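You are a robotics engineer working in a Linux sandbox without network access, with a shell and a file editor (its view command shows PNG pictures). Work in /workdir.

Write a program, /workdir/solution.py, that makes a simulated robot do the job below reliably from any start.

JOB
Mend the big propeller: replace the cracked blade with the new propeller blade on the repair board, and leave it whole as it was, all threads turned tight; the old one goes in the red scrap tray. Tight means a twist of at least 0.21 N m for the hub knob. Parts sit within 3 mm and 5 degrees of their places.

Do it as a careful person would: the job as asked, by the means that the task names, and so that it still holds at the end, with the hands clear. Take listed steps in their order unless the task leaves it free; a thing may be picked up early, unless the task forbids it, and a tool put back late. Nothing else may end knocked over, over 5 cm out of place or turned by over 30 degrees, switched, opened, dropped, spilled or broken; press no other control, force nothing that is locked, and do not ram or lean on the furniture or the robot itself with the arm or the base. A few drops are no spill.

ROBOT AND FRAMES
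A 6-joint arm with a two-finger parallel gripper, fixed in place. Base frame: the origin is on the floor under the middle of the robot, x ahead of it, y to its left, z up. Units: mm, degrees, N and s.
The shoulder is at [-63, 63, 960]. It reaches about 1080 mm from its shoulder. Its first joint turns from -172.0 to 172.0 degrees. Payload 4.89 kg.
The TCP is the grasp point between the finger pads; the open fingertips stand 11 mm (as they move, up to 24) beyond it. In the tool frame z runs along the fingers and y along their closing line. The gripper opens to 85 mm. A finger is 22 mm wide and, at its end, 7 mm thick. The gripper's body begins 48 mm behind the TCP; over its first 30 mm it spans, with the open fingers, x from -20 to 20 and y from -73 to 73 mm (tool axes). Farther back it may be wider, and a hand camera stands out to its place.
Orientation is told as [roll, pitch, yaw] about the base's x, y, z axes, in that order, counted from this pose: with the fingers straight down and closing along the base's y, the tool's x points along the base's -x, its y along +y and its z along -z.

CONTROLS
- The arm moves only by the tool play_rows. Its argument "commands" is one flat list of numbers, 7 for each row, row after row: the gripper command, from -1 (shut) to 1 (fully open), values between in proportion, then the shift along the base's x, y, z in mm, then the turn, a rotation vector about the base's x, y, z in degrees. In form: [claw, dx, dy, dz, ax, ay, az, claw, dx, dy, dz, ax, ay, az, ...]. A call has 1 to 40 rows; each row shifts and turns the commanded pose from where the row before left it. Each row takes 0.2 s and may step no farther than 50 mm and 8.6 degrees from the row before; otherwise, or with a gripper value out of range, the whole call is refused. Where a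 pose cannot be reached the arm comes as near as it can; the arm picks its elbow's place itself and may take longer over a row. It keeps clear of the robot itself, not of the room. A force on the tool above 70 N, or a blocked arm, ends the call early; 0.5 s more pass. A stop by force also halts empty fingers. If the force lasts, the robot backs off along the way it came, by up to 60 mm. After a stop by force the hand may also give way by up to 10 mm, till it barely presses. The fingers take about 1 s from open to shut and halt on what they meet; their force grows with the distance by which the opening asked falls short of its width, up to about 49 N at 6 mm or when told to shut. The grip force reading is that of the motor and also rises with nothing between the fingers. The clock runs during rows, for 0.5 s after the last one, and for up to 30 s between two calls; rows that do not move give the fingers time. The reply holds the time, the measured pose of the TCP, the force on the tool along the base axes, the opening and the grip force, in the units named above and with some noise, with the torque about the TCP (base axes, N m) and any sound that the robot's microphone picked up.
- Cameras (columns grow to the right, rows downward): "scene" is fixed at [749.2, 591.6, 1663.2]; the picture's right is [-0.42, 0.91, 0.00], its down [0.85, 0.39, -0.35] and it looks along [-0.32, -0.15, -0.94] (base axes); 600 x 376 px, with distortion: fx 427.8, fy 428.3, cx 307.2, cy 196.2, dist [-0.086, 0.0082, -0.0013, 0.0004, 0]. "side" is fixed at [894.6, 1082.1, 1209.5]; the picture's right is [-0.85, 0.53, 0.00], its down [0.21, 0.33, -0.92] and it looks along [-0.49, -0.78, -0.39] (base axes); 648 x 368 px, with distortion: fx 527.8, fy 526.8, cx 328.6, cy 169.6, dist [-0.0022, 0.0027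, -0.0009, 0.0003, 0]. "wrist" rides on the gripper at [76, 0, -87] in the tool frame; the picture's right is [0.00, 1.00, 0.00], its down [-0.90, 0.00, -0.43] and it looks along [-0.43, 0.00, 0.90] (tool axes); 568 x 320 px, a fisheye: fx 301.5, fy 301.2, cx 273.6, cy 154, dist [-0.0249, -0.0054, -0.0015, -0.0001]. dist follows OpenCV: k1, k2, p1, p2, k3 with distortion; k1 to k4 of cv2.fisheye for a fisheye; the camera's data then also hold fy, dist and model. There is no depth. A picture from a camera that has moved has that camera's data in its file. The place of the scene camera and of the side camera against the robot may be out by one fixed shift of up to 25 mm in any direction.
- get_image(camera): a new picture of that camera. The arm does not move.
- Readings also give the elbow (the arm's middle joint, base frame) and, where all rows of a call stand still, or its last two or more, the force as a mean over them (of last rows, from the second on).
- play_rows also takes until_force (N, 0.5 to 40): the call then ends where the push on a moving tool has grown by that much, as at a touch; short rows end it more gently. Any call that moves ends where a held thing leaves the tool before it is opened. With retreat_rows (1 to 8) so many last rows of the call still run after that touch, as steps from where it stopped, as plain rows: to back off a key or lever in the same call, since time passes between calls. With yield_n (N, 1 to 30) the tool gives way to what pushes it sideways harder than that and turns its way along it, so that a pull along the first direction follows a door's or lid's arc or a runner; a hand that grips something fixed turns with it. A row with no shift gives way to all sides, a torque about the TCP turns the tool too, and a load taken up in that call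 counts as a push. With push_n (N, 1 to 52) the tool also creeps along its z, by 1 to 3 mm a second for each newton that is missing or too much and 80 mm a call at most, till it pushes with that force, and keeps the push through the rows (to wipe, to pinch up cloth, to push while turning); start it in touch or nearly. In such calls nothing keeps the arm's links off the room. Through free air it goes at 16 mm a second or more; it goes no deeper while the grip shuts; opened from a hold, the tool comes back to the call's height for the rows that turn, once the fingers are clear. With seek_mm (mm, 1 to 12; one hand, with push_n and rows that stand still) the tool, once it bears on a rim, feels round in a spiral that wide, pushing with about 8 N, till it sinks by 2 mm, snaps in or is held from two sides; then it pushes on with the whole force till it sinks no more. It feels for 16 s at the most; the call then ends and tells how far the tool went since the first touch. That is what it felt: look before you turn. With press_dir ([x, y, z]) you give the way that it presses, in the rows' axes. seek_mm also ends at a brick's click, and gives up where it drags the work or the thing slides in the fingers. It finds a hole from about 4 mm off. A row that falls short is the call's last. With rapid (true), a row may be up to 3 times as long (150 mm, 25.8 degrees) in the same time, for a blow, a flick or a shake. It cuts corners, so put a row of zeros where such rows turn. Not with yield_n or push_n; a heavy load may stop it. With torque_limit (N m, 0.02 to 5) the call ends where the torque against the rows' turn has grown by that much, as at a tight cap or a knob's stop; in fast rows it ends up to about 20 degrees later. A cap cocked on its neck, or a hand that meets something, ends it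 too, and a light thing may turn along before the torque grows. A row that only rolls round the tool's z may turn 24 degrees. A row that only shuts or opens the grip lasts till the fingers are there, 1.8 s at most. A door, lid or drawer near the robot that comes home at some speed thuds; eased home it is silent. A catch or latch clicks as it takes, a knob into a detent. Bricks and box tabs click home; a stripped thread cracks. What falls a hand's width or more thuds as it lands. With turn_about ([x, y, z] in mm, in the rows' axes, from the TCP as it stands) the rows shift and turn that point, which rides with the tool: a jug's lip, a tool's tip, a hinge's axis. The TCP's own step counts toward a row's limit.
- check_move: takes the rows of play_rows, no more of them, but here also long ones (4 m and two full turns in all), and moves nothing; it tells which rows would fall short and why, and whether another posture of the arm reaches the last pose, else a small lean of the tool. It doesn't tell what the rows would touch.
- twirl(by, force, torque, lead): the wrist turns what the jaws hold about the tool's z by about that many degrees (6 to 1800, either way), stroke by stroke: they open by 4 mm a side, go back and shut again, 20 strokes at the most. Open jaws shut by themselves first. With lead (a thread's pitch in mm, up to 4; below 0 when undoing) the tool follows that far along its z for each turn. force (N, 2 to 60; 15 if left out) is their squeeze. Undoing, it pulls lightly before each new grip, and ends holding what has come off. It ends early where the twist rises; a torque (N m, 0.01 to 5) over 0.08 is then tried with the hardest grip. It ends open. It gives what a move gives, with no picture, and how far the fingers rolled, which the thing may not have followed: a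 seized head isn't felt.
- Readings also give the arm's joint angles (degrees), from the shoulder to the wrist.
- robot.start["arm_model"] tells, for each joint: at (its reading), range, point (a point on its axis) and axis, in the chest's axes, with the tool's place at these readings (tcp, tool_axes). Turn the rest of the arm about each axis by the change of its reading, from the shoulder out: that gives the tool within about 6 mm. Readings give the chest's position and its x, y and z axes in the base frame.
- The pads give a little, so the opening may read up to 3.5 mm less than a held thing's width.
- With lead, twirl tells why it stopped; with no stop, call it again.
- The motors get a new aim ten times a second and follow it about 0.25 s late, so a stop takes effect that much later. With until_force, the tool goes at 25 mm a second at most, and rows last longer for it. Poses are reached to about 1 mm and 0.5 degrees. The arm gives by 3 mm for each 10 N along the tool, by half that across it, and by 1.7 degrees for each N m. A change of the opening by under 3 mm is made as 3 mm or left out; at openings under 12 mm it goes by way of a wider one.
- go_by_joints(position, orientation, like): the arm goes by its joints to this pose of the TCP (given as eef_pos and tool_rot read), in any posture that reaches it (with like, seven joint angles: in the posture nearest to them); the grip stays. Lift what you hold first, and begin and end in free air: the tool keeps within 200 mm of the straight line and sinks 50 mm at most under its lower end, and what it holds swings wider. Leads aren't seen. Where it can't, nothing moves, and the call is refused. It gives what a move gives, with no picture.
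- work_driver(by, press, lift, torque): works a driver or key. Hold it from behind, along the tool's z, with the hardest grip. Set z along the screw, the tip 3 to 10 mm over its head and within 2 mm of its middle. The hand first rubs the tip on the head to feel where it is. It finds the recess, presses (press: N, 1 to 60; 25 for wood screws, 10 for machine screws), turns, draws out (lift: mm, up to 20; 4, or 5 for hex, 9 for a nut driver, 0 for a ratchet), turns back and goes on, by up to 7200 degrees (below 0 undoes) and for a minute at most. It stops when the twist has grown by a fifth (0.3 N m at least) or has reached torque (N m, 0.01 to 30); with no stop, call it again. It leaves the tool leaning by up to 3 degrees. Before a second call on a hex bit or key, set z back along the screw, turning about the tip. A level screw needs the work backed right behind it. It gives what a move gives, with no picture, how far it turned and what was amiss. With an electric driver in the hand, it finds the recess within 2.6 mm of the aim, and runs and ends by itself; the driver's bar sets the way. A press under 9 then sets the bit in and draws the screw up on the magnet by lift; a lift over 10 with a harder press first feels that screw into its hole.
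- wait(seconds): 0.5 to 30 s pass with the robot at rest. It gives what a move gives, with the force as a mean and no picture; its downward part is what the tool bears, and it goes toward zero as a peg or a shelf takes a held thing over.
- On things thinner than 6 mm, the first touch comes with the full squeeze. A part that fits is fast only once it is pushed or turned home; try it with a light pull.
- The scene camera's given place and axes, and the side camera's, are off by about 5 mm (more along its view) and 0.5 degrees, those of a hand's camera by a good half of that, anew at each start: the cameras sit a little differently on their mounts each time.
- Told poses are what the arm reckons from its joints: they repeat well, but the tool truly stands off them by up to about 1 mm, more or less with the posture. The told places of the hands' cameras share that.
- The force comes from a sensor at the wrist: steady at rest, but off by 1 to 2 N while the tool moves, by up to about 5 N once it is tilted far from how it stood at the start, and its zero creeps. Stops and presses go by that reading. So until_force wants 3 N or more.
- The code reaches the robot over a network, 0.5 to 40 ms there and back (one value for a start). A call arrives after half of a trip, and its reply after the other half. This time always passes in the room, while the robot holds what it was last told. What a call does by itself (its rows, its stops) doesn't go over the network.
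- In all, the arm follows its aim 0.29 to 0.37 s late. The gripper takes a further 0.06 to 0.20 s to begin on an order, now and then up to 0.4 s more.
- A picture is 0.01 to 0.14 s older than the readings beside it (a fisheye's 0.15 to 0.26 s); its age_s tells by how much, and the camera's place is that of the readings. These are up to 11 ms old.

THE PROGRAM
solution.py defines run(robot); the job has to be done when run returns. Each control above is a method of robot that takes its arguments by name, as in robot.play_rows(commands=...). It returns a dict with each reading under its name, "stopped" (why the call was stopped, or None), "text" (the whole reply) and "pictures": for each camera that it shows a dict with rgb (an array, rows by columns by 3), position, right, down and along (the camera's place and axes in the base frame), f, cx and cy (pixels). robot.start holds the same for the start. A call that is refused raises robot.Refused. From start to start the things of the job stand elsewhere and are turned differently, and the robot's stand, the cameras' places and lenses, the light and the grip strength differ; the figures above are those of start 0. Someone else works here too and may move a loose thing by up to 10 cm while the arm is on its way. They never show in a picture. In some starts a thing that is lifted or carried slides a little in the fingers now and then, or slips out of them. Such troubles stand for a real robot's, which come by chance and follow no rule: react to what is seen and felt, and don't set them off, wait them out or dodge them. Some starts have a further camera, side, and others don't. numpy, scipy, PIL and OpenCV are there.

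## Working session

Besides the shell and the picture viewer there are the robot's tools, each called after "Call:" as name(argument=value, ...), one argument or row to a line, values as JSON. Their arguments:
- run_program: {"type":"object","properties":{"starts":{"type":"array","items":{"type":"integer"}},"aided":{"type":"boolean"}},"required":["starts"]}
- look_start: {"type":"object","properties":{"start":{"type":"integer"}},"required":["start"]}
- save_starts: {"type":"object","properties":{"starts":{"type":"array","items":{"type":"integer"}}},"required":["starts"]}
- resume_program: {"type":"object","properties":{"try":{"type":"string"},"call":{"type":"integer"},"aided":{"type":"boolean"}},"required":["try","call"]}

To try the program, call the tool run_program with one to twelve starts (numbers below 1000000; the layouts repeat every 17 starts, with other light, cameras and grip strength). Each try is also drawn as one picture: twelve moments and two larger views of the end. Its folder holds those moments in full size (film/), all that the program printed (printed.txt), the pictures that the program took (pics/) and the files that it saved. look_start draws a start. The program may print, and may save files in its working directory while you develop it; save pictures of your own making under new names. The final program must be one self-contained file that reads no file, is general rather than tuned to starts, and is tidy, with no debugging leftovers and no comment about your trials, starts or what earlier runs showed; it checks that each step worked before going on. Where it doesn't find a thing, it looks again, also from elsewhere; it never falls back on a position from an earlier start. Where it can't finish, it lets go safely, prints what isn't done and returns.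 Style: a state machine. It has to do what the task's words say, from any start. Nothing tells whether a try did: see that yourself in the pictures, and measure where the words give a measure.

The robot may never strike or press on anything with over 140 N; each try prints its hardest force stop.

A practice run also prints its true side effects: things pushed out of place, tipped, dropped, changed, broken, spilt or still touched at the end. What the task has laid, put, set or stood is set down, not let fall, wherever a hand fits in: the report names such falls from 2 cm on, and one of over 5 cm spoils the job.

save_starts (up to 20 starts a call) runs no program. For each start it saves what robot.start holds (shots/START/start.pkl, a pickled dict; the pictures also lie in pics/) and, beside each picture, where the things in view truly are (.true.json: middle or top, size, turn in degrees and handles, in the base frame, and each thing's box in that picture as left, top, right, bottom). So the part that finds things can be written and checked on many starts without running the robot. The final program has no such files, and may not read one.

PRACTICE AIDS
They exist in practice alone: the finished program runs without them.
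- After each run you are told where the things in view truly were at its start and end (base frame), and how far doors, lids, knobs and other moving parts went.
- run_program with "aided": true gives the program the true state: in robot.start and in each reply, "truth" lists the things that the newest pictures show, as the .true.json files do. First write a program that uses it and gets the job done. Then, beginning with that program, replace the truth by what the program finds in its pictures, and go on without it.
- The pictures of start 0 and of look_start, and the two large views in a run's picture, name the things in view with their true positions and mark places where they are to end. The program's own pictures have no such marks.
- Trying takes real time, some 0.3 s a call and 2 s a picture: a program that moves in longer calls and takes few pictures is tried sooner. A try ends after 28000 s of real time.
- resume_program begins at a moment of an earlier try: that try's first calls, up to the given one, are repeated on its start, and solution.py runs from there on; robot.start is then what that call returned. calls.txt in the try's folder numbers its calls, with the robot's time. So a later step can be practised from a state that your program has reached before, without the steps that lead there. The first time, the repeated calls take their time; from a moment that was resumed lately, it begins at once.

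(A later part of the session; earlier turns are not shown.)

```bash
cd /workdir && sed -n 1,520p core.py
```

```text
"""Mend the big propeller.

A state machine undoes the hub knob, lays knob and yoke aside, puts the cracked blade in the
scrap tray, sets the new blade on the hub's pins, puts the yoke back and tightens the knob.
Things are found by their colours and then measured by fitting their shapes to picture edges.
Units are mm, degrees, N and N m.
"""
from collections import Counter
from functools import lru_cache
from itertools import product

import cv2
import numpy as np
from scipy.spatial.transform import Rotation

UP = np.array([0.0, 0.0, 1.0])


class Setback(Exception):
    """A step did not work out and has to be begun anew."""


# ---------------------------------------------------------------- geometry

def turn(vector):
    return Rotation.from_rotvec(np.asarray(vector, float), degrees=True).as_matrix()


def euler(angles):
    return Rotation.from_euler("xyz", angles, degrees=True).as_matrix()


def wrap(angle):
    return (angle + 180.0) % 360.0 - 180.0


def ramp(x, zero, one):
    return np.clip((x - zero) / (one - zero), 0.0, 1.0)


class Pose:
    """A frame: its origin p and its axes, the columns of R."""

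    def __init__(self, p, R=np.eye(3)):
        self.p, self.R = np.array(p, float), np.array(R, float)

    def __matmul__(self, other):
        return Pose(self.p + self.R @ other.p, self.R @ other.R)

    def inverse(self):
        return Pose(-self.R.T @ self.p, self.R.T)

    def out(self, points):
        return np.asarray(points, float) @ self.R.T + self.p

    def into(self, points):
        return (np.asarray(points, float) - self.p) @ self.R

    def moved(self, x=0, y=0, z=0, roll=0, pitch=0, yaw=0):
        """This frame, shifted along and turned about its own axes."""
        return self @ Pose([x, y, z], turn([roll, pitch, yaw]))

    def raised(self, height):
        return Pose(self.p + height * UP, self.R)

    def at_height(self, z):
        return self.raised(z - self.p[2])

    @property
    def angles(self):
        return Rotation.from_matrix(self.R).as_euler("xyz", degrees=True)

    @property
    def yaw(self):
        return float(np.degrees(np.arctan2(self.R[1, 0], self.R[0, 0])))

    @property
    def tilt(self):
        return float(np.degrees(np.arccos(np.clip(self.R[2, 2], -1, 1))))

    @property
    def rotation(self):
        return float(np.degrees(Rotation.from_matrix(self.R).magnitude()))


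def level(p, yaw):
    return Pose(p, turn([0, 0, yaw]))


def outwards(pose):
    """The level direction from the robot to the pose."""
    return pose.p * [1, 1, 0] / np.linalg.norm(pose.p[:2])


def between(a, b, share):
    swing = Rotation.from_matrix(b.R @ a.R.T).as_rotvec(degrees=True)
    return Pose(a.p + (b.p - a.p) * share, turn(swing * share) @ a.R)


def box_points(box, spacing):
    """Points on the faces of a box (low corner, high corner)."""
    low, high = np.asarray(box, float)
    axes = [np.linspace(a, b, int(np.ceil((b - a) / spacing)) + 1) for a, b in zip(low, high)]
    grid = np.array(list(product(*axes)))
    return grid[(np.isclose(grid, low) | np.isclose(grid, high)).any(1)]


def distance_to(blocks, points):
    """The least signed distance of the points from blocks (frame, low corner, high corner)."""
    least = np.inf
    for frame, low, high in blocks:
        local = frame.into(points)
        excess = np.maximum(np.subtract(low, local), np.subtract(local, high))
        outside = np.linalg.norm(np.maximum(excess, 0), axis=1)
        least = min(least, (outside + np.minimum(excess.max(1), 0)).min())
    return least


# ---------------------------------------------------------------- the hand
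# The hand's frame lies at the TCP. With the fingers straight down its z is up, its y is the
# closing line and the camera sits towards its -x.

def finger_reach(gap):
    """How far the fingertips stand beyond the TCP."""
    return float(np.interp(gap, [0, 18, 28, 50, 70, 85], [23.6, 24.2, 23.4, 20.8, 16.0, 10.8]))


def finger_boxes(gap):
    tip, half = -finger_reach(gap), gap / 2
    left = [([-11, half, tip], [11, half + 7.5, tip + 38]),
            ([-13.5, half + 5, tip + 14], [13.5, half + 16, tip + 50]),
            ([-19.5, half + 2, tip + 36], [19.5, half + 18, 50]),
            ([-13.5, half + 16, tip + 34], [13.5, half + 33, 50]),
            ([-13.5, half + 30, tip + 54], [13.5, half + 40, 50])]
    right = [([lo[0], -hi[1], lo[2]], [hi[0], -lo[1], hi[2]]) for lo, hi in left]
    return left + right


HAND_BODY = np.vstack([box_points(box, 14) for box in (
    ([-22, -73, 48], [22, 73, 78]), ([-42, -48, 78], [42, 48, 200]),
    ([-100, -25, 72], [-42, 25, 115]))])


@lru_cache
def hand_points(*gaps):
    return np.vstack([HAND_BODY] + [box_points(b, 5) for gap in gaps for b in finger_boxes(gap)])


# ---------------------------------------------------------------- pictures

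RED, BLUE, ORANGE, DARK, WOOD = range(5)
WOOD_TINT = np.array([1.22, 1.0, 0.64])     # the board's red, green and blue, against its green


class View:
    """A picture with its camera. For the hand's camera, hand and gap tell where the fingers are."""

    def __init__(self, picture, mount=np.zeros(6), hand=None, gap=None, gains=1.0):
        self.rgb = cv2.GaussianBlur(np.float32(picture["rgb"]) * np.float32(gains), (0, 0), 0.6)
        u, _, vt = np.linalg.svd(np.array([picture[k] for k in ("right", "down", "along")]).T)
        self.told = Pose(picture["position"], u @ vt)
        self.pose = self.told.moved(*mount)
        self.focus = np.array([picture["f"], picture.get("fy", picture["f"])], float)
        self.centre = np.array([picture["cx"], picture["cy"]], float)
        self.dist = np.array(picture.get("dist", np.zeros(5)), float)
        self.fisheye = picture.get("model") == "fisheye"
        self.hand = hand

        r, g, b = cv2.split(self.rgb)
        self.channels = {"blue": b - 0.5 * r, "red": r - g, "orange": r - 0.6 * g - 0.4 * b,
                         "dark": -r, "either": r, "hole": 80 * np.log((r + g + b) / 3 + 8)}
        green, yellow, warm = g / (r + 5), (g - b) / (r + 5), (r - b) / (r + 30)
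        blue = ramp((b - r) / (b + r + 20), 0.12, 0.28) * ramp(b / (g + 5), 1.0, 1.15)
        self.colours = np.dstack([
            ramp(green, 0.55, 0.42) * ramp(yellow, 0.2, 0.13) * ramp(r, 35, 60),
            blue,
            ramp(green, 0.66, 0.57) * ramp(yellow, 0.15, 0.24) * ramp(r, 70, 110),
            ramp(warm, 0.34, 0.22) * ramp(r, 200, 150) * (1 - blue),
            ramp(green, 0.66, 0.73) * ramp(warm, 0.15, 0.25)])

        self.open = np.zeros(r.shape, np.uint8)
        self.open[3:-3, 3:-3] = 1
        if hand is not None:
            for box in finger_boxes(gap):
                self.cover(self.open, hand.out(box_points(box, 12)), 1)

    def project(self, points, pose=None):
        local = (pose or self.pose).into(points)
        x, y, z = local[..., 0], local[..., 1], local[..., 2]
        k = self.dist
        if self.fisheye:
            radius = np.hypot(x, y) + 1e-9
            angle = np.minimum(np.arctan2(radius, z), 1.4)
            s = angle * angle
            scale = angle * (1 + s * (k[0] + s * (k[1] + s * (k[2] + s * k[3])))) / radius
            a, b = x * scale, y * scale
        else:
            x, y = np.clip([x, y] / np.maximum(z, 1.0), -1.3, 1.3)
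            s = x * x + y * y
            scale = 1 + s * (k[0] + s * (k[1] + s * k[4]))
            a = x * scale + 2 * k[2] * x * y + k[3] * (s + 2 * x * x)
            b = y * scale + 2 * k[3] * x * y + k[2] * (s + 2 * y * y)
        return np.stack([a, b], -1) * self.focus + self.centre

    def on_plane(self, pixels, z):
        """Where the pixels' rays meet the level plane at height z."""
        flat = ((np.asarray(pixels, float) - self.centre) / self.focus).reshape(-1, 1, 2)
        undistort = cv2.fisheye.undistortPoints if self.fisheye else cv2.undistortPoints
        rays = np.c_[undistort(flat, np.eye(3), self.dist)[:, 0], np.ones(len(flat))] @ self.pose.R.T
        return self.pose.p + rays * ((z - self.pose.p[2]) / np.minimum(rays[:, 2], -0.05))[:, None]

    def cover(self, mask, points, margin):
        """Clear from the mask what a convex solid hides."""
        hull = cv2.convexHull(np.round(self.project(points)).astype(np.int32))
        cv2.fillConvexPoly(mask, hull, 0)
        cv2.polylines(mask, [hull], True, 0, 2 * margin)

    def without(self, solids):
        mask = self.open.copy()
        for points in solids:
            self.cover(mask, points, 2)
        return mask

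    def index(self, points):
        pixels = np.round(self.project(points)).astype(int)
        height, width = self.open.shape
        return np.clip(pixels[..., 1], 0, height - 1), np.clip(pixels[..., 0], 0, width - 1)

    def sample(self, channel, pixels):
        pixels = pixels.astype(np.float32)
        return cv2.remap(self.channels[channel], pixels[..., 0], pixels[..., 1], cv2.INTER_CUBIC,
                         borderMode=cv2.BORDER_REPLICATE)


# ---------------------------------------------------------------- the shapes of the things

def slab(x0, x1, width, z0, z1, corner):
    arc = np.radians(np.linspace(0, 90, 5))
    return np.array([(x + sx * corner * np.cos(a), sy * (width / 2 - corner * (1 - np.sin(a))), z)
                     for x, sx in ((x0 + corner, -1), (x1 - corner, 1))
                     for sy in (-1, 1) for a in arc for z in (z0, z1)])


def circle(x, z, radius, count):
    a = (np.arange(count) + 0.5) * 2 * np.pi / count
    return np.c_[x + radius * np.cos(a), radius * np.sin(a), np.full(count, z)]


def blade_section(x, chord, thickness, twist, z):
    a = np.arange(16) * np.pi / 8
    ellipse = np.c_[np.zeros(16), chord / 2 * np.cos(a), thickness / 2 * np.sin(a)]
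    return Pose([x, 0, z], turn([twist, 0, 0])).out(ellipse)


def outline(solid, eye, spacing, keep=None):
    """Points and tangents along a convex solid's silhouette as seen from eye."""
    ahead = solid.mean(0) - eye
    ahead /= np.linalg.norm(ahead)
    right = np.cross(ahead, [0.31, 0.57, 0.76])
    rays = solid - eye
    flat = np.c_[rays @ right, rays @ np.cross(ahead, right)] / (rays @ ahead)[:, None]
    loop = solid[cv2.convexHull((1000 * flat).astype(np.float32), returnPoints=False).ravel()]
    sides = np.roll(loop, -1, 0) - loop
    lengths = np.linalg.norm(sides, axis=1) + 1e-9
    starts = np.r_[0, np.cumsum(lengths)]
    along = np.arange(spacing / 2, starts[-1], spacing)
    i = np.searchsorted(starts, along, "right") - 1
    tangents = sides[i] / lengths[i, None]
    points = loop[i] + tangents * (along - starts[i])[:, None]
    kept = slice(None) if keep is None else keep(*points.T)
    return points[kept], tangents[kept]


def holes(channel, places, half, eye):
    """The rims of through holes (x, radius) on that face of a plate which looks towards eye."""
    side, rims = np.sign(eye[2]), []
    for x, radius in places:
        if abs(eye[2]) - half > 0.4 * np.linalg.norm(eye - [x, 0, 0]):
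            points = circle(x, side * half, radius, 14)
            rims.append((channel, points, side * np.cross(UP, points - [x, 0, 0]) / radius))
    return rims


YOKE_SOLID = slab(-41, 41, 18, -4.5, 4.5, 3.7)
KNOB_SOLID = np.vstack([circle(0, z, r, 36) for r, z in ((13.56, -7.5), (13.73, 6.0), (12, 7.5))])
ROOT_SOLID = slab(-16, 16, 18, -4, 4, 1)
WING = [blade_section(*s) for s in (
    (16, 18.5, 7, 20, 0), (30, 27.6, 5.5, 24, 0), (51, 35.8, 4.5, 22, 0), (76, 33.8, 3.8, 18, -0.5),
    (106, 27.7, 3.2, 15, -2), (133.6, 20.5, 2.6, 13, -3.8), (149, 15.1, 2.3, 10, -4.3),
    (160.3, 5.7, 2, 10, -5.5))]
TRAY_SOLID = slab(-106.3, 106.3, 80, 0, 25, 4)

# The hub's frame lies in the middle of the seated yoke, with x towards the blade to be replaced.
BOARD_Z, PLATE_Z, PINS_Z, STUD_Z, KNOB_TOP_Z = -58.5, -12.5, 3.2, 10.5, 19.5
SEATS = {"knob": Pose([0, 0, 12]), "yoke": Pose([0, 0, 0]), "new blade": Pose([25, 0, -8.5]),
         "cracked blade": Pose([25, 0, -8.5]), "sound blade": level([-25, 0, -8.5], 180)}
STAND = [([-135, -25, BOARD_Z], [135, 25, -47]), ([-10, -10, BOARD_Z], [10, 10, -17]),
         ([-40, -8.5, -17.5], [40, 8.5, PLATE_Z]), ([-34, -3, PLATE_Z], [34, 3, PINS_Z]),
         ([-3, -3, PLATE_Z], [3, 3, STUD_Z]), ([114, -17, BOARD_Z], [122, 17, -7]),
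         ([-122, -17, BOARD_Z], [-114, 17, -7]), ([126, -30, BOARD_Z], [140, 30, -45]),
         ([-140, -30, BOARD_Z], [-126, 30, -45])]
BLADE_RESTS = [([-16, -9, -16], [16, 9, -4]), ([89, -21, -16], [97, 21, 2])]
TRAY_BOXES = [([-107, -40, 0], [107, 40, 4]), ([-107, -40, 0], [107, -37, 26]),
              ([-107, 37, 0], [107, 40, 26]), ([-107, -40, 0], [-104, 40, 26]),
              ([104, -40, 0], [107, 40, 26])]


def yoke_edges(eye):
    rim = outline(YOKE_SOLID, eye, 2, lambda x, y, z: (abs(x) < 37) | (z * np.sign(eye[2]) > 4))
    return [("blue", *rim)] + holes(
        "blue", ((-31, 2.85), (-17, 2.85), (0, 3.3), (17, 2.85), (31, 2.85)), 4.5, eye)


def knob_edges(eye):
    return [("red", *outline(KNOB_SOLID, eye, 1.5))]


def hub_edges(eye):
    """The yoke with the knob on it."""
    rim = outline(YOKE_SOLID, eye, 2, lambda x, y, z: (abs(x) > 22) & (z > 4))
    return ([("blue", *rim), ("red", *outline(KNOB_SOLID + SEATS["knob"].p, eye, 2))]
            + holes("blue", ((-31, 2.85), (31, 2.85)), 4.5, eye))


def plate_edges(end):
    """What shows of the hub's lower plate from above, between the sound blade and x = end."""
    solid = slab(-9, end, 17, PLATE_Z - 0.1, PLATE_Z, 0.3)
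    return lambda eye: [("blue", *outline(solid, eye, 1.5, lambda x, y, z: (x > -8) | (end < 10)))]


def root_edges(eye):
    return holes("hole", ((-8, 2.85), (6, 2.85)), 4, eye)


def wing_edges(eye):
    edges = [("orange", *outline(np.vstack(WING[5:]), eye, 1.5))]
    for a, b in zip(WING[:5], WING[1:6]):
        edges.append(("either", *outline(
            np.vstack([a, b]), eye, 2.5, lambda x, y, z: (x > a[0, 0] + 1) & (x < b[0, 0] - 1))))
    return edges


def blade_edges(eye):
    rim = outline(ROOT_SOLID, eye, 2, lambda x, y, z: (x < 13) & (z * np.sign(eye[2]) > 3.9))
    return [("either", *rim)] + root_edges(eye) + wing_edges(eye)


def tray_edges(eye):
    return [("red", *outline(TRAY_SOLID, eye, 5))]


def grid(xs, ys, z):
    return np.array([(x, y, z) for x in xs for y in ys], float)


class Shape:
    """How a thing looks and how it is held.

    probes: (colour, weight, points); a weight below zero tells that the colour must not be there.
    anchors: points that a blob of the first probes' colour, about spot mm wide, may stand for.
    half: half the size of the block round the origin that the fingers take, and depth: how far
    their tips go past its middle.
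    """

    def __init__(self, solids, edges, probes, anchors, spot, yaws, half=(0, 0, 0), depth=0):
        self.solids, self.edges = solids, edges
        self.anchors, self.spot, self.yaws = anchors, spot, yaws
        self.half, self.width, self.depth = np.array(half), 2 * half[1], depth
        self.points = np.vstack([p for _, _, p in probes])
        self.colours = np.concatenate([np.full(len(p), c) for c, _, p in probes])
        self.weights = np.concatenate([np.full(len(p), w / len(p)) for _, w, p in probes])
        self.weights /= np.abs(self.weights).sum()
        self.boxes = [(s.min(0), s.max(0)) for s in solids]
        self.shell = np.vstack([box_points(box, 8) for box in self.boxes])
        self.middle = (self.shell.min(0) + self.shell.max(0)) / 2 * [1, 1, 0]


KNOB = Shape([KNOB_SOLID], knob_edges,
             [(RED, 1, np.vstack([circle(0, 0, 4, 5), circle(0, 0, 9, 10)])),
              (RED, -1, circle(0, 0, 21, 16))],
             [[0, 0, 0]], 20, [0], (13.5, 13.5, 7.5), 5.5)
YOKE = Shape([YOKE_SOLID], yoke_edges,
             [(BLUE, 2, grid((-38, -24, -9, 9, 24, 38), (-5, 0, 5), 1)),
              (BLUE, -1, np.vstack([grid(range(-40, 41, 16), (-16, 16), 0), grid((-48, 48), (-5, 5), 0)]))],
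             [[-24, 0, 0], [0, 0, 0], [24, 0, 0]], 12, range(0, 180, 12), (41, 9, 4.5), 3.2)
BLADE = Shape([ROOT_SOLID, np.vstack(WING)], blade_edges,
              [(ORANGE, 1, np.vstack([grid((139, 146), (-5, 0, 5), -4), grid((155,), (0,), -5)])),
               (ORANGE, -0.3, np.vstack([grid((140, 155), (-16, 16), -4), grid((168,), (-5, 5), -5)])),
               (DARK, 2, np.vstack([grid((-12, 0, 12, 28, 128), (-6, 6), 0),
                                    grid((45, 65, 85, 110), (-10, 0, 10), 0)])),
               (DARK, -1, np.vstack([grid((-10, 10, 130), (-17, 17), 0), grid((-24,), (-5, 5), 0),
                                     grid((45, 70, 110), (-23, 23), 0)]))],
              [[145, 0, -4]], 14, range(0, 360, 6), (16, 9, 4), 2.7)
TRAY = Shape([TRAY_SOLID], tray_edges,
             [(RED, 1, grid((-96, -65, -30, 30, 65, 96), (-31, 31), 15)),
              (RED, -1, np.vstack([grid(range(-90, 91, 36), (-54, 54), 12),
                                   grid((-121, 121), (-25, 0, 25), 12)]))],
             [[-55, 0, 15], [0, 0, 15], [55, 0, 15]], 55, range(0, 180, 8))
PROPELLER = Shape([YOKE_SOLID], hub_edges,
                  [(RED, 1, circle(0, 16, 7, 8)), (RED, -0.5, circle(0, 12, 26, 10)),
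                   (BLUE, 1.5, grid((-37, -24, 24, 37), (-4, 4), 3)),
                   (DARK, 1, grid((-145, -120, -90, -60, 60, 90, 120, 145), (-5, 5), -9)),
                   (ORANGE, 1, grid((-175, -165, 165, 175), (-3, 3), -13))],
                  [[0, 0, 15]], 20, range(0, 180, 5))
SHAPES = {"knob": KNOB, "yoke": YOKE, "new blade": BLADE, "cracked blade": BLADE,
          "sound blade": BLADE, "tray": TRAY}


# ---------------------------------------------------------------- finding things by colour

def likeness(sights, shape, origins, axes):
    """How well the colours fit the shape at each of many poses, from -1 to 1.

    sights: pairs of a view and the mask of its pixels that count.
    """
    points = origins[:, None] + shape.points @ axes.transpose(0, 2, 1)
    total = 0.0
    for view, mask in sights:
        rows, columns = view.index(points)
        total += ((2 * view.colours[rows, columns, shape.colours] - 1) * mask[rows, columns]) @ shape.weights
    return total / len(sights)


def polish(sights, shape, pose, spread):
    """The pose near the given one at which the colours fit best, and how well they do."""
    random, spread = np.random.default_rng(0), np.array(spread, float)
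    pivot = shape.points.mean(0)
    for _ in range(9):
        steps = random.normal(size=(250, 6)) * spread
        axes = pose.R @ turn(steps[:, 3:])
        scores = likeness(sights, shape, pose.out(pivot + steps[:, :3]) - axes @ pivot, axes)
        best = np.argsort(-scores)[:20]
        pose = pose.moved(*pivot).moved(*steps[best].mean(0)).moved(*-pivot)
        spread = 0.4 * spread + 0.6 * steps[best].std(0)
    return float(scores[best].mean()), pose


def blobs(view, mask, shape, z):
    """The pixels that lie best within patches of the shape's leading colour."""
    size = 2 * int(shape.spot * view.focus[0] / max(abs(view.pose.p[2] - z), 60) / 2.6) + 1
    patch = cv2.GaussianBlur(view.colours[..., shape.colours[0]] * mask, (0, 0), max(size / 3, 1))
    peaks = (patch >= cv2.dilate(patch, np.ones((size + 2, size + 2)))) & (patch > 0.3)
    rows, columns = np.nonzero(peaks)
    found = []
    for i in np.argsort(-patch[rows, columns]):
        pixel = np.array([columns[i], rows[i]], float)
        if len(found) < 60 and all(np.abs(pixel - other).max() > size for other in found):
            found.append(pixel)
    return np.array(found)


def spot(sights, shape, heights, spread, near=None, radius=np.inf, count=5):
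    """Likely poses of the shape in the sights, the best first, each with its likeness."""
    seeds = [view.on_plane(pixels, z) for view, mask in sights
             for pixels in [blobs(view, mask, shape, np.mean(heights))] if len(pixels) for z in heights]
    seeds = np.vstack(seeds + [np.zeros((0, 3))])
    if near is not None:
        seeds = seeds[np.linalg.norm(seeds[:, :2] - near[:2], axis=1) < radius]
    if not len(seeds):
        return []
    origins, axes, scores = [], [], []
    for yaw, anchor in product(shape.yaws, shape.anchors):
        R = turn([0, 0, yaw])
        origins.append(seeds - R @ anchor)
        axes.append(np.broadcast_to(R, (len(seeds), 3, 3)))
        scores.append(likeness(sights, shape, origins[-1], axes[-1]))
    origins, axes, scores = np.vstack(origins), np.vstack(axes), np.concatenate(scores)
    found = []
    while len(found) < count and scores.max() > 0:
        i = scores.argmax()
        found.append(polish(sights, shape, Pose(origins[i], axes[i]), spread))
        scores[np.linalg.norm(origins - origins[i], axis=1) < 25] = 0
    return sorted(found, key=lambda item: -item[0])


def crack_marks(view, pose):
    """The share of a blade's face that thin bright lines take up."""
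    xs, ys = np.meshgrid(np.arange(40, 125, 0.7), np.arange(-9, 9.1, 0.7))
    face = view.sample("either", view.project(pose.out(np.dstack([xs, ys, 0.3 * ys + 1 - xs / 50]))))
    ridges = cv2.morphologyEx(face, cv2.MORPH_TOPHAT, np.ones((9, 9), np.uint8))
    return float(np.mean(ridges > 35))


def shows_hole(view, pose):
    """Whether that face of the knob which looks towards the camera has the threaded hole."""
    z = 7.5 * np.sign(pose.into(view.pose.p)[2])
    middle, ring = (view.sample("either", view.project(pose.out(points))[None])
                    for points in (grid(range(-2, 3), range(-2, 3), z), circle(0, z, 8, 16)))
    return middle.min() < 0.55 * np.median(ring)


# ---------------------------------------------------------------- measuring things by their edges

def find_edges(view, pose, edges, span):
    """For the model's edge points: the nearby picture edge, its normal and a weight."""
    found = [(np.zeros((0, 3)), np.zeros((0, 2)), np.zeros((0, 2)), np.zeros(0))]
    for channel, points, tangents in edges(pose.into(view.pose.p)):
        seen = view.open[view.index(pose.out(points))] > 0
        if not seen.any():
            continue
        points, tangents = points[seen], tangents[seen]
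        pixels = view.project(pose.out(points))
        along = view.project(pose.out(points + 0.1 * tangents)) - pixels
        along /= np.linalg.norm(along, axis=1)[:, None] + 1e-12
        normals = np.c_[along[:, 1], -along[:, 0]]
        steps = np.arange(-span - 1, span + 1.01, 0.5)
        line = pixels[:, None] + normals[:, None] * steps[:, None]
        profile = np.mean([view.sample(channel, line + k * along[:, None]) for k in (-0.8, 0, 0.8)], 0)
        slope = profile[:, :-2] - profile[:, 2:]
        if channel == "either":
            slope = np.abs(slope)
        before, here, after, steps = slope[:, :-2], slope[:, 1:-1], slope[:, 2:], steps[2:-2]
        peak = (here >= before) & (here >= after)
        pick = np.argmax(np.where(peak, here * np.exp(-0.5 * (steps / span) ** 2), -1), 1)
        a, b, c, peak = (m[np.arange(len(pick)), pick] for m in (before, here, after, peak))
        offset = steps[pick] + 0.25 * np.clip((a - c) / np.minimum(a - 2 * b + c, -1e-6), -1, 1)
        found.append((points, pixels + normals * offset[:, None], normals, peak * ramp(b, 2, 10)))
    return [np.concatenate(column) for column in zip(*found)]
```

```bash
cd /workdir && sed -n 520,1020p core.py
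```

```text
def adjust(views, edges, pose, spread, spans=(8, 5, 3, 2, 2), mount=None):
    """Fit a shape's pose to the views, and with mount given also the hand camera's mounting.

    spread: how far x, y, z, roll, pitch and yaw may be off. Returns the share of the model's
    edge points that a picture edge bears out, the pose and the mounting.
    """
    calibrate = mount is not None
    scale = np.r_[spread, [4, 4, 6, 0.4, 0.4, 0.4] if calibrate else []] + 1e-6
    x = np.r_[np.zeros(6), mount if calibrate else []] / scale

    def state(x):
        values = x * scale
        return pose.moved(*values[:6]), [v.told.moved(*values[6:]) if calibrate else v.pose for v in views]

    def misses(x):
        thing, cameras = state(x)
        return np.concatenate([((view.project(thing.out(points), camera) - pixels) * normals).sum(1)
                               for view, camera, (points, pixels, normals, _) in zip(views, cameras, found)])

    for span in spans:
        thing, cameras = state(x)
        for view, camera in zip(views, cameras):
            view.pose = camera
        found = [find_edges(view, thing, edges, span) for view in views]
        strength = np.concatenate([item[3] for item in found])
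        if len(strength) < 12:
            return 0.0, pose, mount
        miss = misses(x)
        slopes = np.stack([(misses(x + d) - miss) * 1e3 for d in 1e-3 * np.eye(len(x))], 1)
        step = np.zeros(len(x))
        for i in range(6):
            weights = strength / (1 + ((miss + slopes @ step) / max(0.4, span / 4 * (1 - i / 8))) ** 2)
            weighted = slopes.T * weights
            step = np.linalg.solve(weighted @ slopes + np.eye(len(x)), -weighted @ miss - x)
        x = x + step
    return float(np.mean(strength * (np.abs(misses(x)) < 1))), state(x)[0], (x * scale)[6:]


# ---------------------------------------------------------------- the arm

class Arm:
    """Moves the hand's frame and keeps track of the commanded pose."""

    def __init__(self, robot):
        self.robot, self.claw, self.load = robot, 1.0, None
        self.gains = np.ones(3)     # for the colours of the hand's camera
        self.take(robot.start)

    def take(self, reply):
        """Start from a reply after which the commanded pose is not known."""
        self.reply, self.readings, self.still = reply, 1, False
        self.aim = self.pose

    @property
    def pose(self):
        return Pose(self.reply["eef_pos"], euler(self.reply["tool_rot"]))

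    @property
    def gap(self):
        return self.reply["finger_gap"]

    def wrist_zero(self, pose):
        """The hand's yaw at which the last joint stands in the middle of its range."""
        now = self.pose.p
        swing = np.degrees(np.arctan2(pose.p[1], pose.p[0]) - np.arctan2(now[1], now[0]))
        return self.reply["joint angles"][0] + wrap(swing)

    def can_turn_to(self, pose):
        return abs(wrap(pose.yaw - self.wrist_zero(pose))) < 163

    def path(self, goal, step, swing=7.5):
        """Poses from the commanded one to goal, turning the way that the last joint allows."""
        joints, zero = self.reply["joint angles"], self.wrist_zero(goal)
        start, end = self.aim.angles, goal.angles
        start[2] = joints[0] - joints[-1] + wrap(start[2] - joints[0] + joints[-1])
        end[2] = start[2] + wrap(end[2] - start[2])
        if abs(end[2] - zero) > 168 and abs(end[2] - start[2]) > 5:
            end[2] = zero + wrap(end[2] - zero)
        steps = max(1, np.linalg.norm(goal.p - self.aim.p) / step, np.abs(end - start).sum() / swing)
        count = 1 + int(np.ceil(steps))
        return [Pose(p, euler(angles))
                for p, angles in zip(np.linspace(self.aim.p, goal.p, count), np.linspace(start, end, count))]

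    def rows_to(self, goal, step):
        poses = self.path(goal, step)
        return [[self.claw, *(b.p - a.p), *Rotation.from_matrix(b.R @ a.R.T).as_rotvec(degrees=True)]
                for a, b in zip(poses, poses[1:])]

    def reaches(self, goal):
        """Whether the arm can go to goal, with a little to spare."""
        beyond = Pose(goal.p + 4 * outwards(goal), goal.R)
        commands = [float(number) for row in self.rows_to(beyond, 50)[:40] for number in row]
        return "would fall short" not in self.robot.check_move(commands=commands)

    def play(self, rows, **options):
        for i in range(0, len(rows), 40):
            commands = [float(number) for row in rows[i:i + 40] for number in row]
            self.reply = self.robot.play_rows(commands=commands, **options)
            if self.reply["stopped"]:
                break
        why = self.reply["stopped"] or ""
        if "left the tool" in why or (self.load and self.gap < 4):
            self.load = None
            self.take(self.reply)
            raise Setback("the part slipped out of the fingers")
        return why

    def move(self, goal, step=40, touch=None):
        """Go straight to goal. With touch, stop at so many N and tell whether that happened."""
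        start = self.aim
        why = self.play(self.rows_to(goal, step), **({"until_force": touch} if touch else {}))
        self.still = False
        if why and touch and "as much as was asked" in why:
            way = goal.p - start.p
            self.aim = between(start, goal, (self.pose.p - start.p) @ way / max(way @ way, 1e-9))
            return True
        miss = goal.inverse() @ self.pose
        if why or np.linalg.norm(miss.p) > 8 or miss.rotation > 5:
            self.take(self.reply)
            raise Setback("the arm did not get to its goal " + why)
        self.aim = goal
        if np.linalg.norm(self.reply["wrist_force"]) < 2.5:
            self.readings += 1
            self.aim = between(goal, self.pose, 1 / min(self.readings, 8))
        return False

    def hold(self, rows=2, **options):
        self.play([[self.claw, 0, 0, 0, 0, 0, 0]] * rows, **options)
        self.still = True

    def open(self, gap):
        self.claw, self.load = min(2 * gap / 85 - 1, 1.0), None
        self.hold(4)

    def grip(self, *widths):
        """Shut the fingers and tell whether they hold something within these widths.

        A thing that may turn between the jaws has two widths, and the hand gives way to it.
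        """
        self.claw = -1.0
        if np.ptp(widths):
            self.hold(6, yield_n=8)
            self.take(self.reply)
        else:
            self.hold(5)
        self.load = self.gap if min(widths) - 3.5 < self.gap < max(widths) + 2 else None
        return self.load is not None

    def twirl(self, **options):
        self.take(self.robot.twirl(**options))
        self.claw, self.load = 2 * self.gap / 85 - 1, None
        return self.reply["stopped"] or ""

    def look(self, mount):
        if not self.still:
            self.hold()
        picture = self.robot.get_image(camera="wrist")["pictures"]["wrist"]
        return View(picture, mount, self.pose, self.gap, self.gains)


# ---------------------------------------------------------------- the job

TRAVEL_Z = 58           # the empty hand travels so high over the hub's frame
LEAN = ([-42, -28], [42, 52])   # the least and the most roll and pitch of the hand near the board
PARKING = {KNOB: (40, 140), YOKE: (-30, 140), BLADE: (-40, 80)}   # along and before the hub's line
PITCH = 1.0             # of the knob's thread
TIGHT = 0.32            # the twist that the knob is tightened with
SWING = 1.4             # a blade's middle may lie so far off the hub's line
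TRIES = 14              # for each state
LOOKOUTS = [(0, 130, 200, False), (-150, 130, 130, False), (150, 130, 130, False),
            (-40, -20, 100, True), (140, -20, 100, True), (-220, -20, 100, True), (0, 260, 200, False)]


class Mender:
    """The state machine. Each state is a method that returns the name of the next state."""

    def __init__(self, robot):
        self.robot, self.arm = robot, Arm(robot)
        self.visits = Counter()     # how often each state was entered
        self.snags = Counter()      # how often the fingers met something on their way round a part
        self.mount = np.zeros(6)    # correction of the hand camera's told pose
        self.hub = None
        self.front = 1              # the sign of the hub's y towards the robot
        self.places = {}            # where each thing was last seen or put
        self.mounted = set()        # the parts known to sit in their seats on the hub
        self.parked = {}            # the free place that was chosen for each part laid aside
        self.fixed = []             # further blocks to keep clear of
        self.survey_view = None     # the board from above, for finding bare places
        self.held, self.grip = None, None   # the held part's name and its pose in the hand

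    def run(self):
        state = "survey"
        while state != "done":
            self.visits[state] += 1
            if self.visits[state] > TRIES:
                return self.give_up(state)
            try:
                state = getattr(self, state)()
            except (Setback, self.robot.Refused) as why:
                print(f"{state}: {why}")
                self.regain()

    def regain(self):
        """After a setback: lay down what is still held and lift the hand clear."""
        for lay_down in (self.lay_aside, self.lay_aside, self.lower_here, None):
            try:
                if self.arm.load and lay_down:
                    lay_down()
                if self.held:
                    self.places[self.held], self.held = self.arm.pose @ self.grip, None
                if self.hub is not None:
                    self.arm.open(max(self.arm.gap + 4, 20))
                    self.rise()
                return
            except (Setback, self.robot.Refused) as why:
                print(f"clearing the hand: {why}")

    def give_up(self, state):
        self.regain()
        print(f"Not done: the job stopped at '{state.replace('_', ' ')}'; this and all later steps are left.")

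    # ------------------------------------------------------------ states

    def survey(self):
        """Find the propeller, tell its blades apart, calibrate the camera and find the rest."""
        self.set_hub(self.find_propeller())
        self.balance_colours()
        self.calibrate()
        self.mounted, self.fixed = {"knob", "yoke", "cracked blade", "sound blade"}, []
        self.places = {name: self.seat(name) for name in self.mounted}
        self.survey_view = self.overview(0)
        for name in ("tray", "new blade"):
            self.search(name, self.survey_view) or self.locate(name)
        spare = self.places["new blade"]
        if spare.p[2] - self.board > 11:
            self.fixed = [(spare, *box) for box in BLADE_RESTS]
        return "unscrew_knob"

    def unscrew_knob(self):
        if not self.knob_on_stud():
            return "park_knob"
        self.measure_hub(hub_edges, 30)
        self.go_round_knob()
        for _ in range(7):
            why = self.arm.twirl(by=-1800, force=15, lead=-PITCH)
            if "come off" in why and self.arm.grip(KNOB.width):
                self.take_over("knob", Pose([0, 0, KNOB.depth - finger_reach(KNOB.width)]))
                self.arm.move(self.arm.aim.raised(8), 4)
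                self.lay_aside()
                return "park_knob"
            if why:
                break
            self.centre_on_hub()
        raise Setback("the knob did not come off" + (why and ": " + why))

    def park_knob(self):
        return "park_yoke" if self.park("knob") else "park_knob"

    def park_yoke(self):
        return "scrap_blade" if self.park("yoke") else "park_yoke"

    def scrap_blade(self):
        self.locate("tray")
        if "cracked blade" in self.mounted:
            self.measure_hub(plate_edges(9), 76)
        else:
            self.locate("cracked blade")
            if self.in_tray():
                return "fit_blade"
        self.pick("cracked blade")
        if self.grip.R[2, 2] < 0:
            self.grip = self.grip.moved(roll=180)
        if not self.plain_grip(20):
            self.lay_aside()
            return "scrap_blade"
        for _ in range(3):
            goal = self.place_in_tray()
            self.carry(goal)
            if not self.still_there("tray"):
                self.locate("tray")
            elif self.set_down(goal):
                return "scrap_blade"
        raise Setback("the blade did not go into the tray")

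    def fit_blade(self):
        if self.seated("new blade"):
            return "fit_yoke"
        covered = np.linalg.norm(self.places["new blade"].p - self.seat("new blade").p) < 45
        if not (covered or self.measure_hub(plate_edges(40), 70)):
            raise Setback("the hub's pins are not to be seen")
        if self.fetch("new blade"):
            self.insert(PINS_Z - PLATE_Z)
        return "fit_blade"

    def fit_yoke(self):
        if self.seated("yoke"):
            return "fit_knob"
        self.measure_hub(plate_edges(9), 76)
        if self.fetch("yoke"):
            self.insert(STUD_Z + YOKE.half[2])
        return "fit_yoke"

    def fit_knob(self):
        if self.knob_on_stud():
            return "screw_knob_down"
        if not self.measure_hub(yoke_edges, 30) and not self.seated("yoke"):
            return "fit_yoke"
        if not self.fetch("knob"):
            return "fit_knob"
        on_stud = self.hub.moved(z=STUD_Z + KNOB.half[2])
        self.carry(on_stud, 7)
        self.measure_grip()
        if np.abs(self.grip.p[:2]).max() > 2:
            raise Setback("the knob sits off the middle of the fingers")
        self.arm.move(self.hand_for(on_stud.raised(5)), 5)
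        if not self.arm.move(self.hand_for(on_stud.raised(-6)), 1, touch=5):
            raise Setback("the knob did not meet the stud")
        self.arm.twirl(by=900, force=15, lead=PITCH, torque=TIGHT)
        self.held, self.places["knob"] = None, on_stud.raised(-2.5)
        return "screw_knob_down"

    def screw_knob_down(self):
        if self.arm.pose.p[2] > self.over_knob(0, 9).p[2]:
            if not self.knob_on_stud():
                return "fit_knob"
            self.go_round_knob()
        for _ in range(4):
            self.centre_on_hub()
            why = self.arm.twirl(by=900, force=15, lead=PITCH, torque=TIGHT)
            if why:
                break
        self.arm.open(42)
        if not self.knob_on_stud():
            return "fit_knob"
        stiff, rise = "torque" in why, self.knob_top() - self.hub.p[2] - KNOB_TOP_Z
        if stiff and rise < 1.2:
            return "tighten_knob"
        print(f"screw_knob_down: the knob stands {rise:.1f} mm high and is {'stiff' if stiff else 'loose'}")
        return "unscrew_knob" if stiff or rise > 5 else "screw_knob_down"

    def tighten_knob(self):
        """A jolt between the jaws can end a stroke early, so the twist has to be reached thrice more."""
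        self.go_round_knob()
        ends = [self.arm.twirl(by=200, force=15, lead=PITCH, torque=TIGHT) for _ in range(3)]
        self.arm.open(42)
        return "check" if all("torque" in why for why in ends) else "screw_knob_down"

    def check(self):
        self.measure_hub(hub_edges, 30)
        swing = max(abs(self.blade_swing(name)) for name in ("new blade", "sound blade"))
        if swing > SWING and self.visits["straighten_blades"] < 4:
            return "straighten_blades"
        self.locate("tray")
        self.locate("cracked blade")
        if not self.in_tray():
            return "scrap_blade"
        self.look_from(self.hub.moved(y=80 * self.front, z=140))
        print("The propeller is mended." if swing < 3 else "Not done: a blade stays out of line.")
        return "done"

    def straighten_blades(self):
        """Ease the knob and bring the blades into line. The knob is tightened again in any case."""
        self.go_round_knob()
        self.arm.twirl(by=-120, force=30, lead=-PITCH)
        for name in ("new blade", "sound blade"):
            try:
                self.straighten(name)
            except Setback as why:
                print(f"straighten_blades: {why}")
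                self.regain()
        return "screw_knob_down"

    # ------------------------------------------------------------ where things are

    @property
    def board(self):
        return self.hub.p[2] + BOARD_Z

    def seat(self, name):
        return self.hub @ SEATS[name]

    def seated(self, name, height=0):
        """Look for the part and tell whether it is in its seat, or at most so much higher."""
        miss = self.seat(name).inverse() @ self.locate(name)
        miss.p[2] -= np.clip(miss.p[2], -1.5, height)
        if np.linalg.norm(miss.p) < 2 and (miss.tilt < 10 if name == "knob" else miss.rotation < 4):
            self.mounted.add(name)
        return name in self.mounted

    def knob_on_stud(self):
        return self.seated("knob", 8)

    def place_in_tray(self):
        tray = self.places["tray"]
        return level(tray.p, tray.yaw).moved(-BLADE.middle[0], 0, 10)

    def in_tray(self):
        points = self.places["tray"].into(self.places["cracked blade"].out(np.vstack(BLADE.solids)))
        return bool((np.abs(points[:, :2]) < [107, 40]).all() and points[:, 2].max() < 27)

    def blocks(self, but=None):
        """All that stands on the board, as boxes."""
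        wall = sorted([-46 * self.front, -55 * self.front])
        blocks = [(self.hub, *box) for box in STAND] + self.fixed
        blocks.append((self.hub, [-300, wall[0], BOARD_Z], [300, wall[1], BOARD_Z + 22]))
        for name, pose in self.places.items():
            if name != but:
                blocks += [(pose, *box) for box in (TRAY_BOXES if name == "tray" else SHAPES[name].boxes)]
        return blocks

    def sights(self, views, name):
        """The views, without the pixels of known things that look like the one named."""
        alike = {"knob": ["tray"], "tray": ["knob"], "yoke": []}.get(
            name, [other for other in SHAPES if SHAPES[other] is BLADE and other != name])
        solids = [self.places[other].out(solid) for other in alike if other in self.places
                  for solid in SHAPES[other].solids]
        if name == "yoke":
            solids.append(self.hub.out(slab(-40, 40, 17, PLATE_Z - 5, PLATE_Z, 1)))
        return [(view, view.without(solids)) for view in views]

    # ------------------------------------------------------------ looking

    def look(self):
        """A picture from the hand, in which a held part does not count."""
        view = self.arm.look(self.mount)
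        if self.held:
            part = view.hand @ self.grip
            view.open = view.without([part.out(solid) for solid in SHAPES[self.held].solids])
        return view

    def look_from(self, hand):
        """A picture from this pose of the hand, or from as near to it as the arm reaches."""
        self.rise()
        for shortfall in (0, 12, 25, 45, 70, 100, 150):
            nearer = Pose(hand.p - shortfall * outwards(hand), hand.R)
            if self.arm.reaches(nearer):
                self.travel(nearer)
                break
        return self.look()

    def facing_board(self, x, y, z):
        """A hand pose over the hub's frame (y towards the robot) with the camera on the robot's side."""
        return self.hub.moved(x, y * self.front, z, yaw=-90 * self.front)

    def overview(self, number):
        x, y, z, lengthwise = LOOKOUTS[number]
        if not self.held and self.arm.gap < 80:
            self.rise()
            self.arm.open(85)
        if lengthwise:
            return self.look_from(self.reachable(self.hub.moved(x, y * self.front, z), 0))
        return self.look_from(self.facing_board(x, y, z))

    def find_propeller(self):
        """The hub's frame, roughly: from the room's cameras first, then from the hand's."""
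        start, heights, pictures = self.arm.pose, np.arange(600, 1001, 20), self.robot.start["pictures"]
        cameras = [name for name in pictures if name != "wrist"]
        self.arm.open(85)
        for attempt in range(6):
            if attempt:
                swing = turn([0, 0, (0, 25, -25, 50, -50, 0)[attempt]])
                self.arm.move(Pose(swing @ start.p + 60 * UP, swing @ start.R))
                views = [self.arm.look(self.mount)] + [
                    View(self.robot.get_image(camera=name)["pictures"][name]) for name in cameras]
            else:
                views = [View(pictures[name]) for name in cameras]
            found = [item for view in views
                     for item in spot([(view, view.open)], PROPELLER, heights, [4, 4, 10, 0, 0, 2], count=3)]
            for score, rough in sorted(found, key=lambda item: -item[0])[:2]:
                if score < 0.45:
                    break
                self.set_hub(rough)
                views = [self.look_from(self.facing_board(x, 40, 200)) for x in (-70, 70)]
                seen = spot([(view, view.open) for view in views], PROPELLER,
                            rough.p[2] + np.arange(-90, 91, 6), [3, 3, 5, 0, 0, 1.5], rough.p, 130, 2)
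                if seen and seen[0][0] > 0.7:
                    return seen[0][1]
        self.hub = None
        raise Setback("the propeller is not to be seen")

    def set_hub(self, pose):
        self.hub = level(pose.p, pose.yaw)
        self.front = 1 if self.hub.into([0, 0, 0])[1] > 0 else -1

    def balance_colours(self):
        """Take the colour cast out of the hand's pictures, by the wood of the board."""
        view = self.overview(0)
        ground = self.hub.out(grid(range(-60, 61, 5), self.front * np.arange(60, 151, 5), BOARD_Z))
        wood = np.median(view.rgb[view.index(ground)], 0) + 1
        self.arm.gains = np.clip(self.arm.gains * WOOD_TINT * wood[1] / wood, 0.85, 1.18)

    def calibrate(self):
        """Measure the hub and the camera's mounting together, from all round and by one touch."""
        views = [self.look_from(self.facing_board(x, 0, 95)) for x in (-105, 105)]
        _, pose = polish([(view, view.open) for view in views], PROPELLER, self.hub, [3, 3, 6, 0, 0, 1])
        marks = [np.mean([crack_marks(view, pose.moved(yaw=yaw) @ SEATS["new blade"])
                          for view in views if abs(pose.moved(yaw=yaw).into(view.pose.p)[0] - 105) < 60])
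                 for yaw in (0, 180)]
        if max(marks) < 0.02 + 2 * min(marks):
            raise Setback("the cracked blade cannot be told from the sound one")
```

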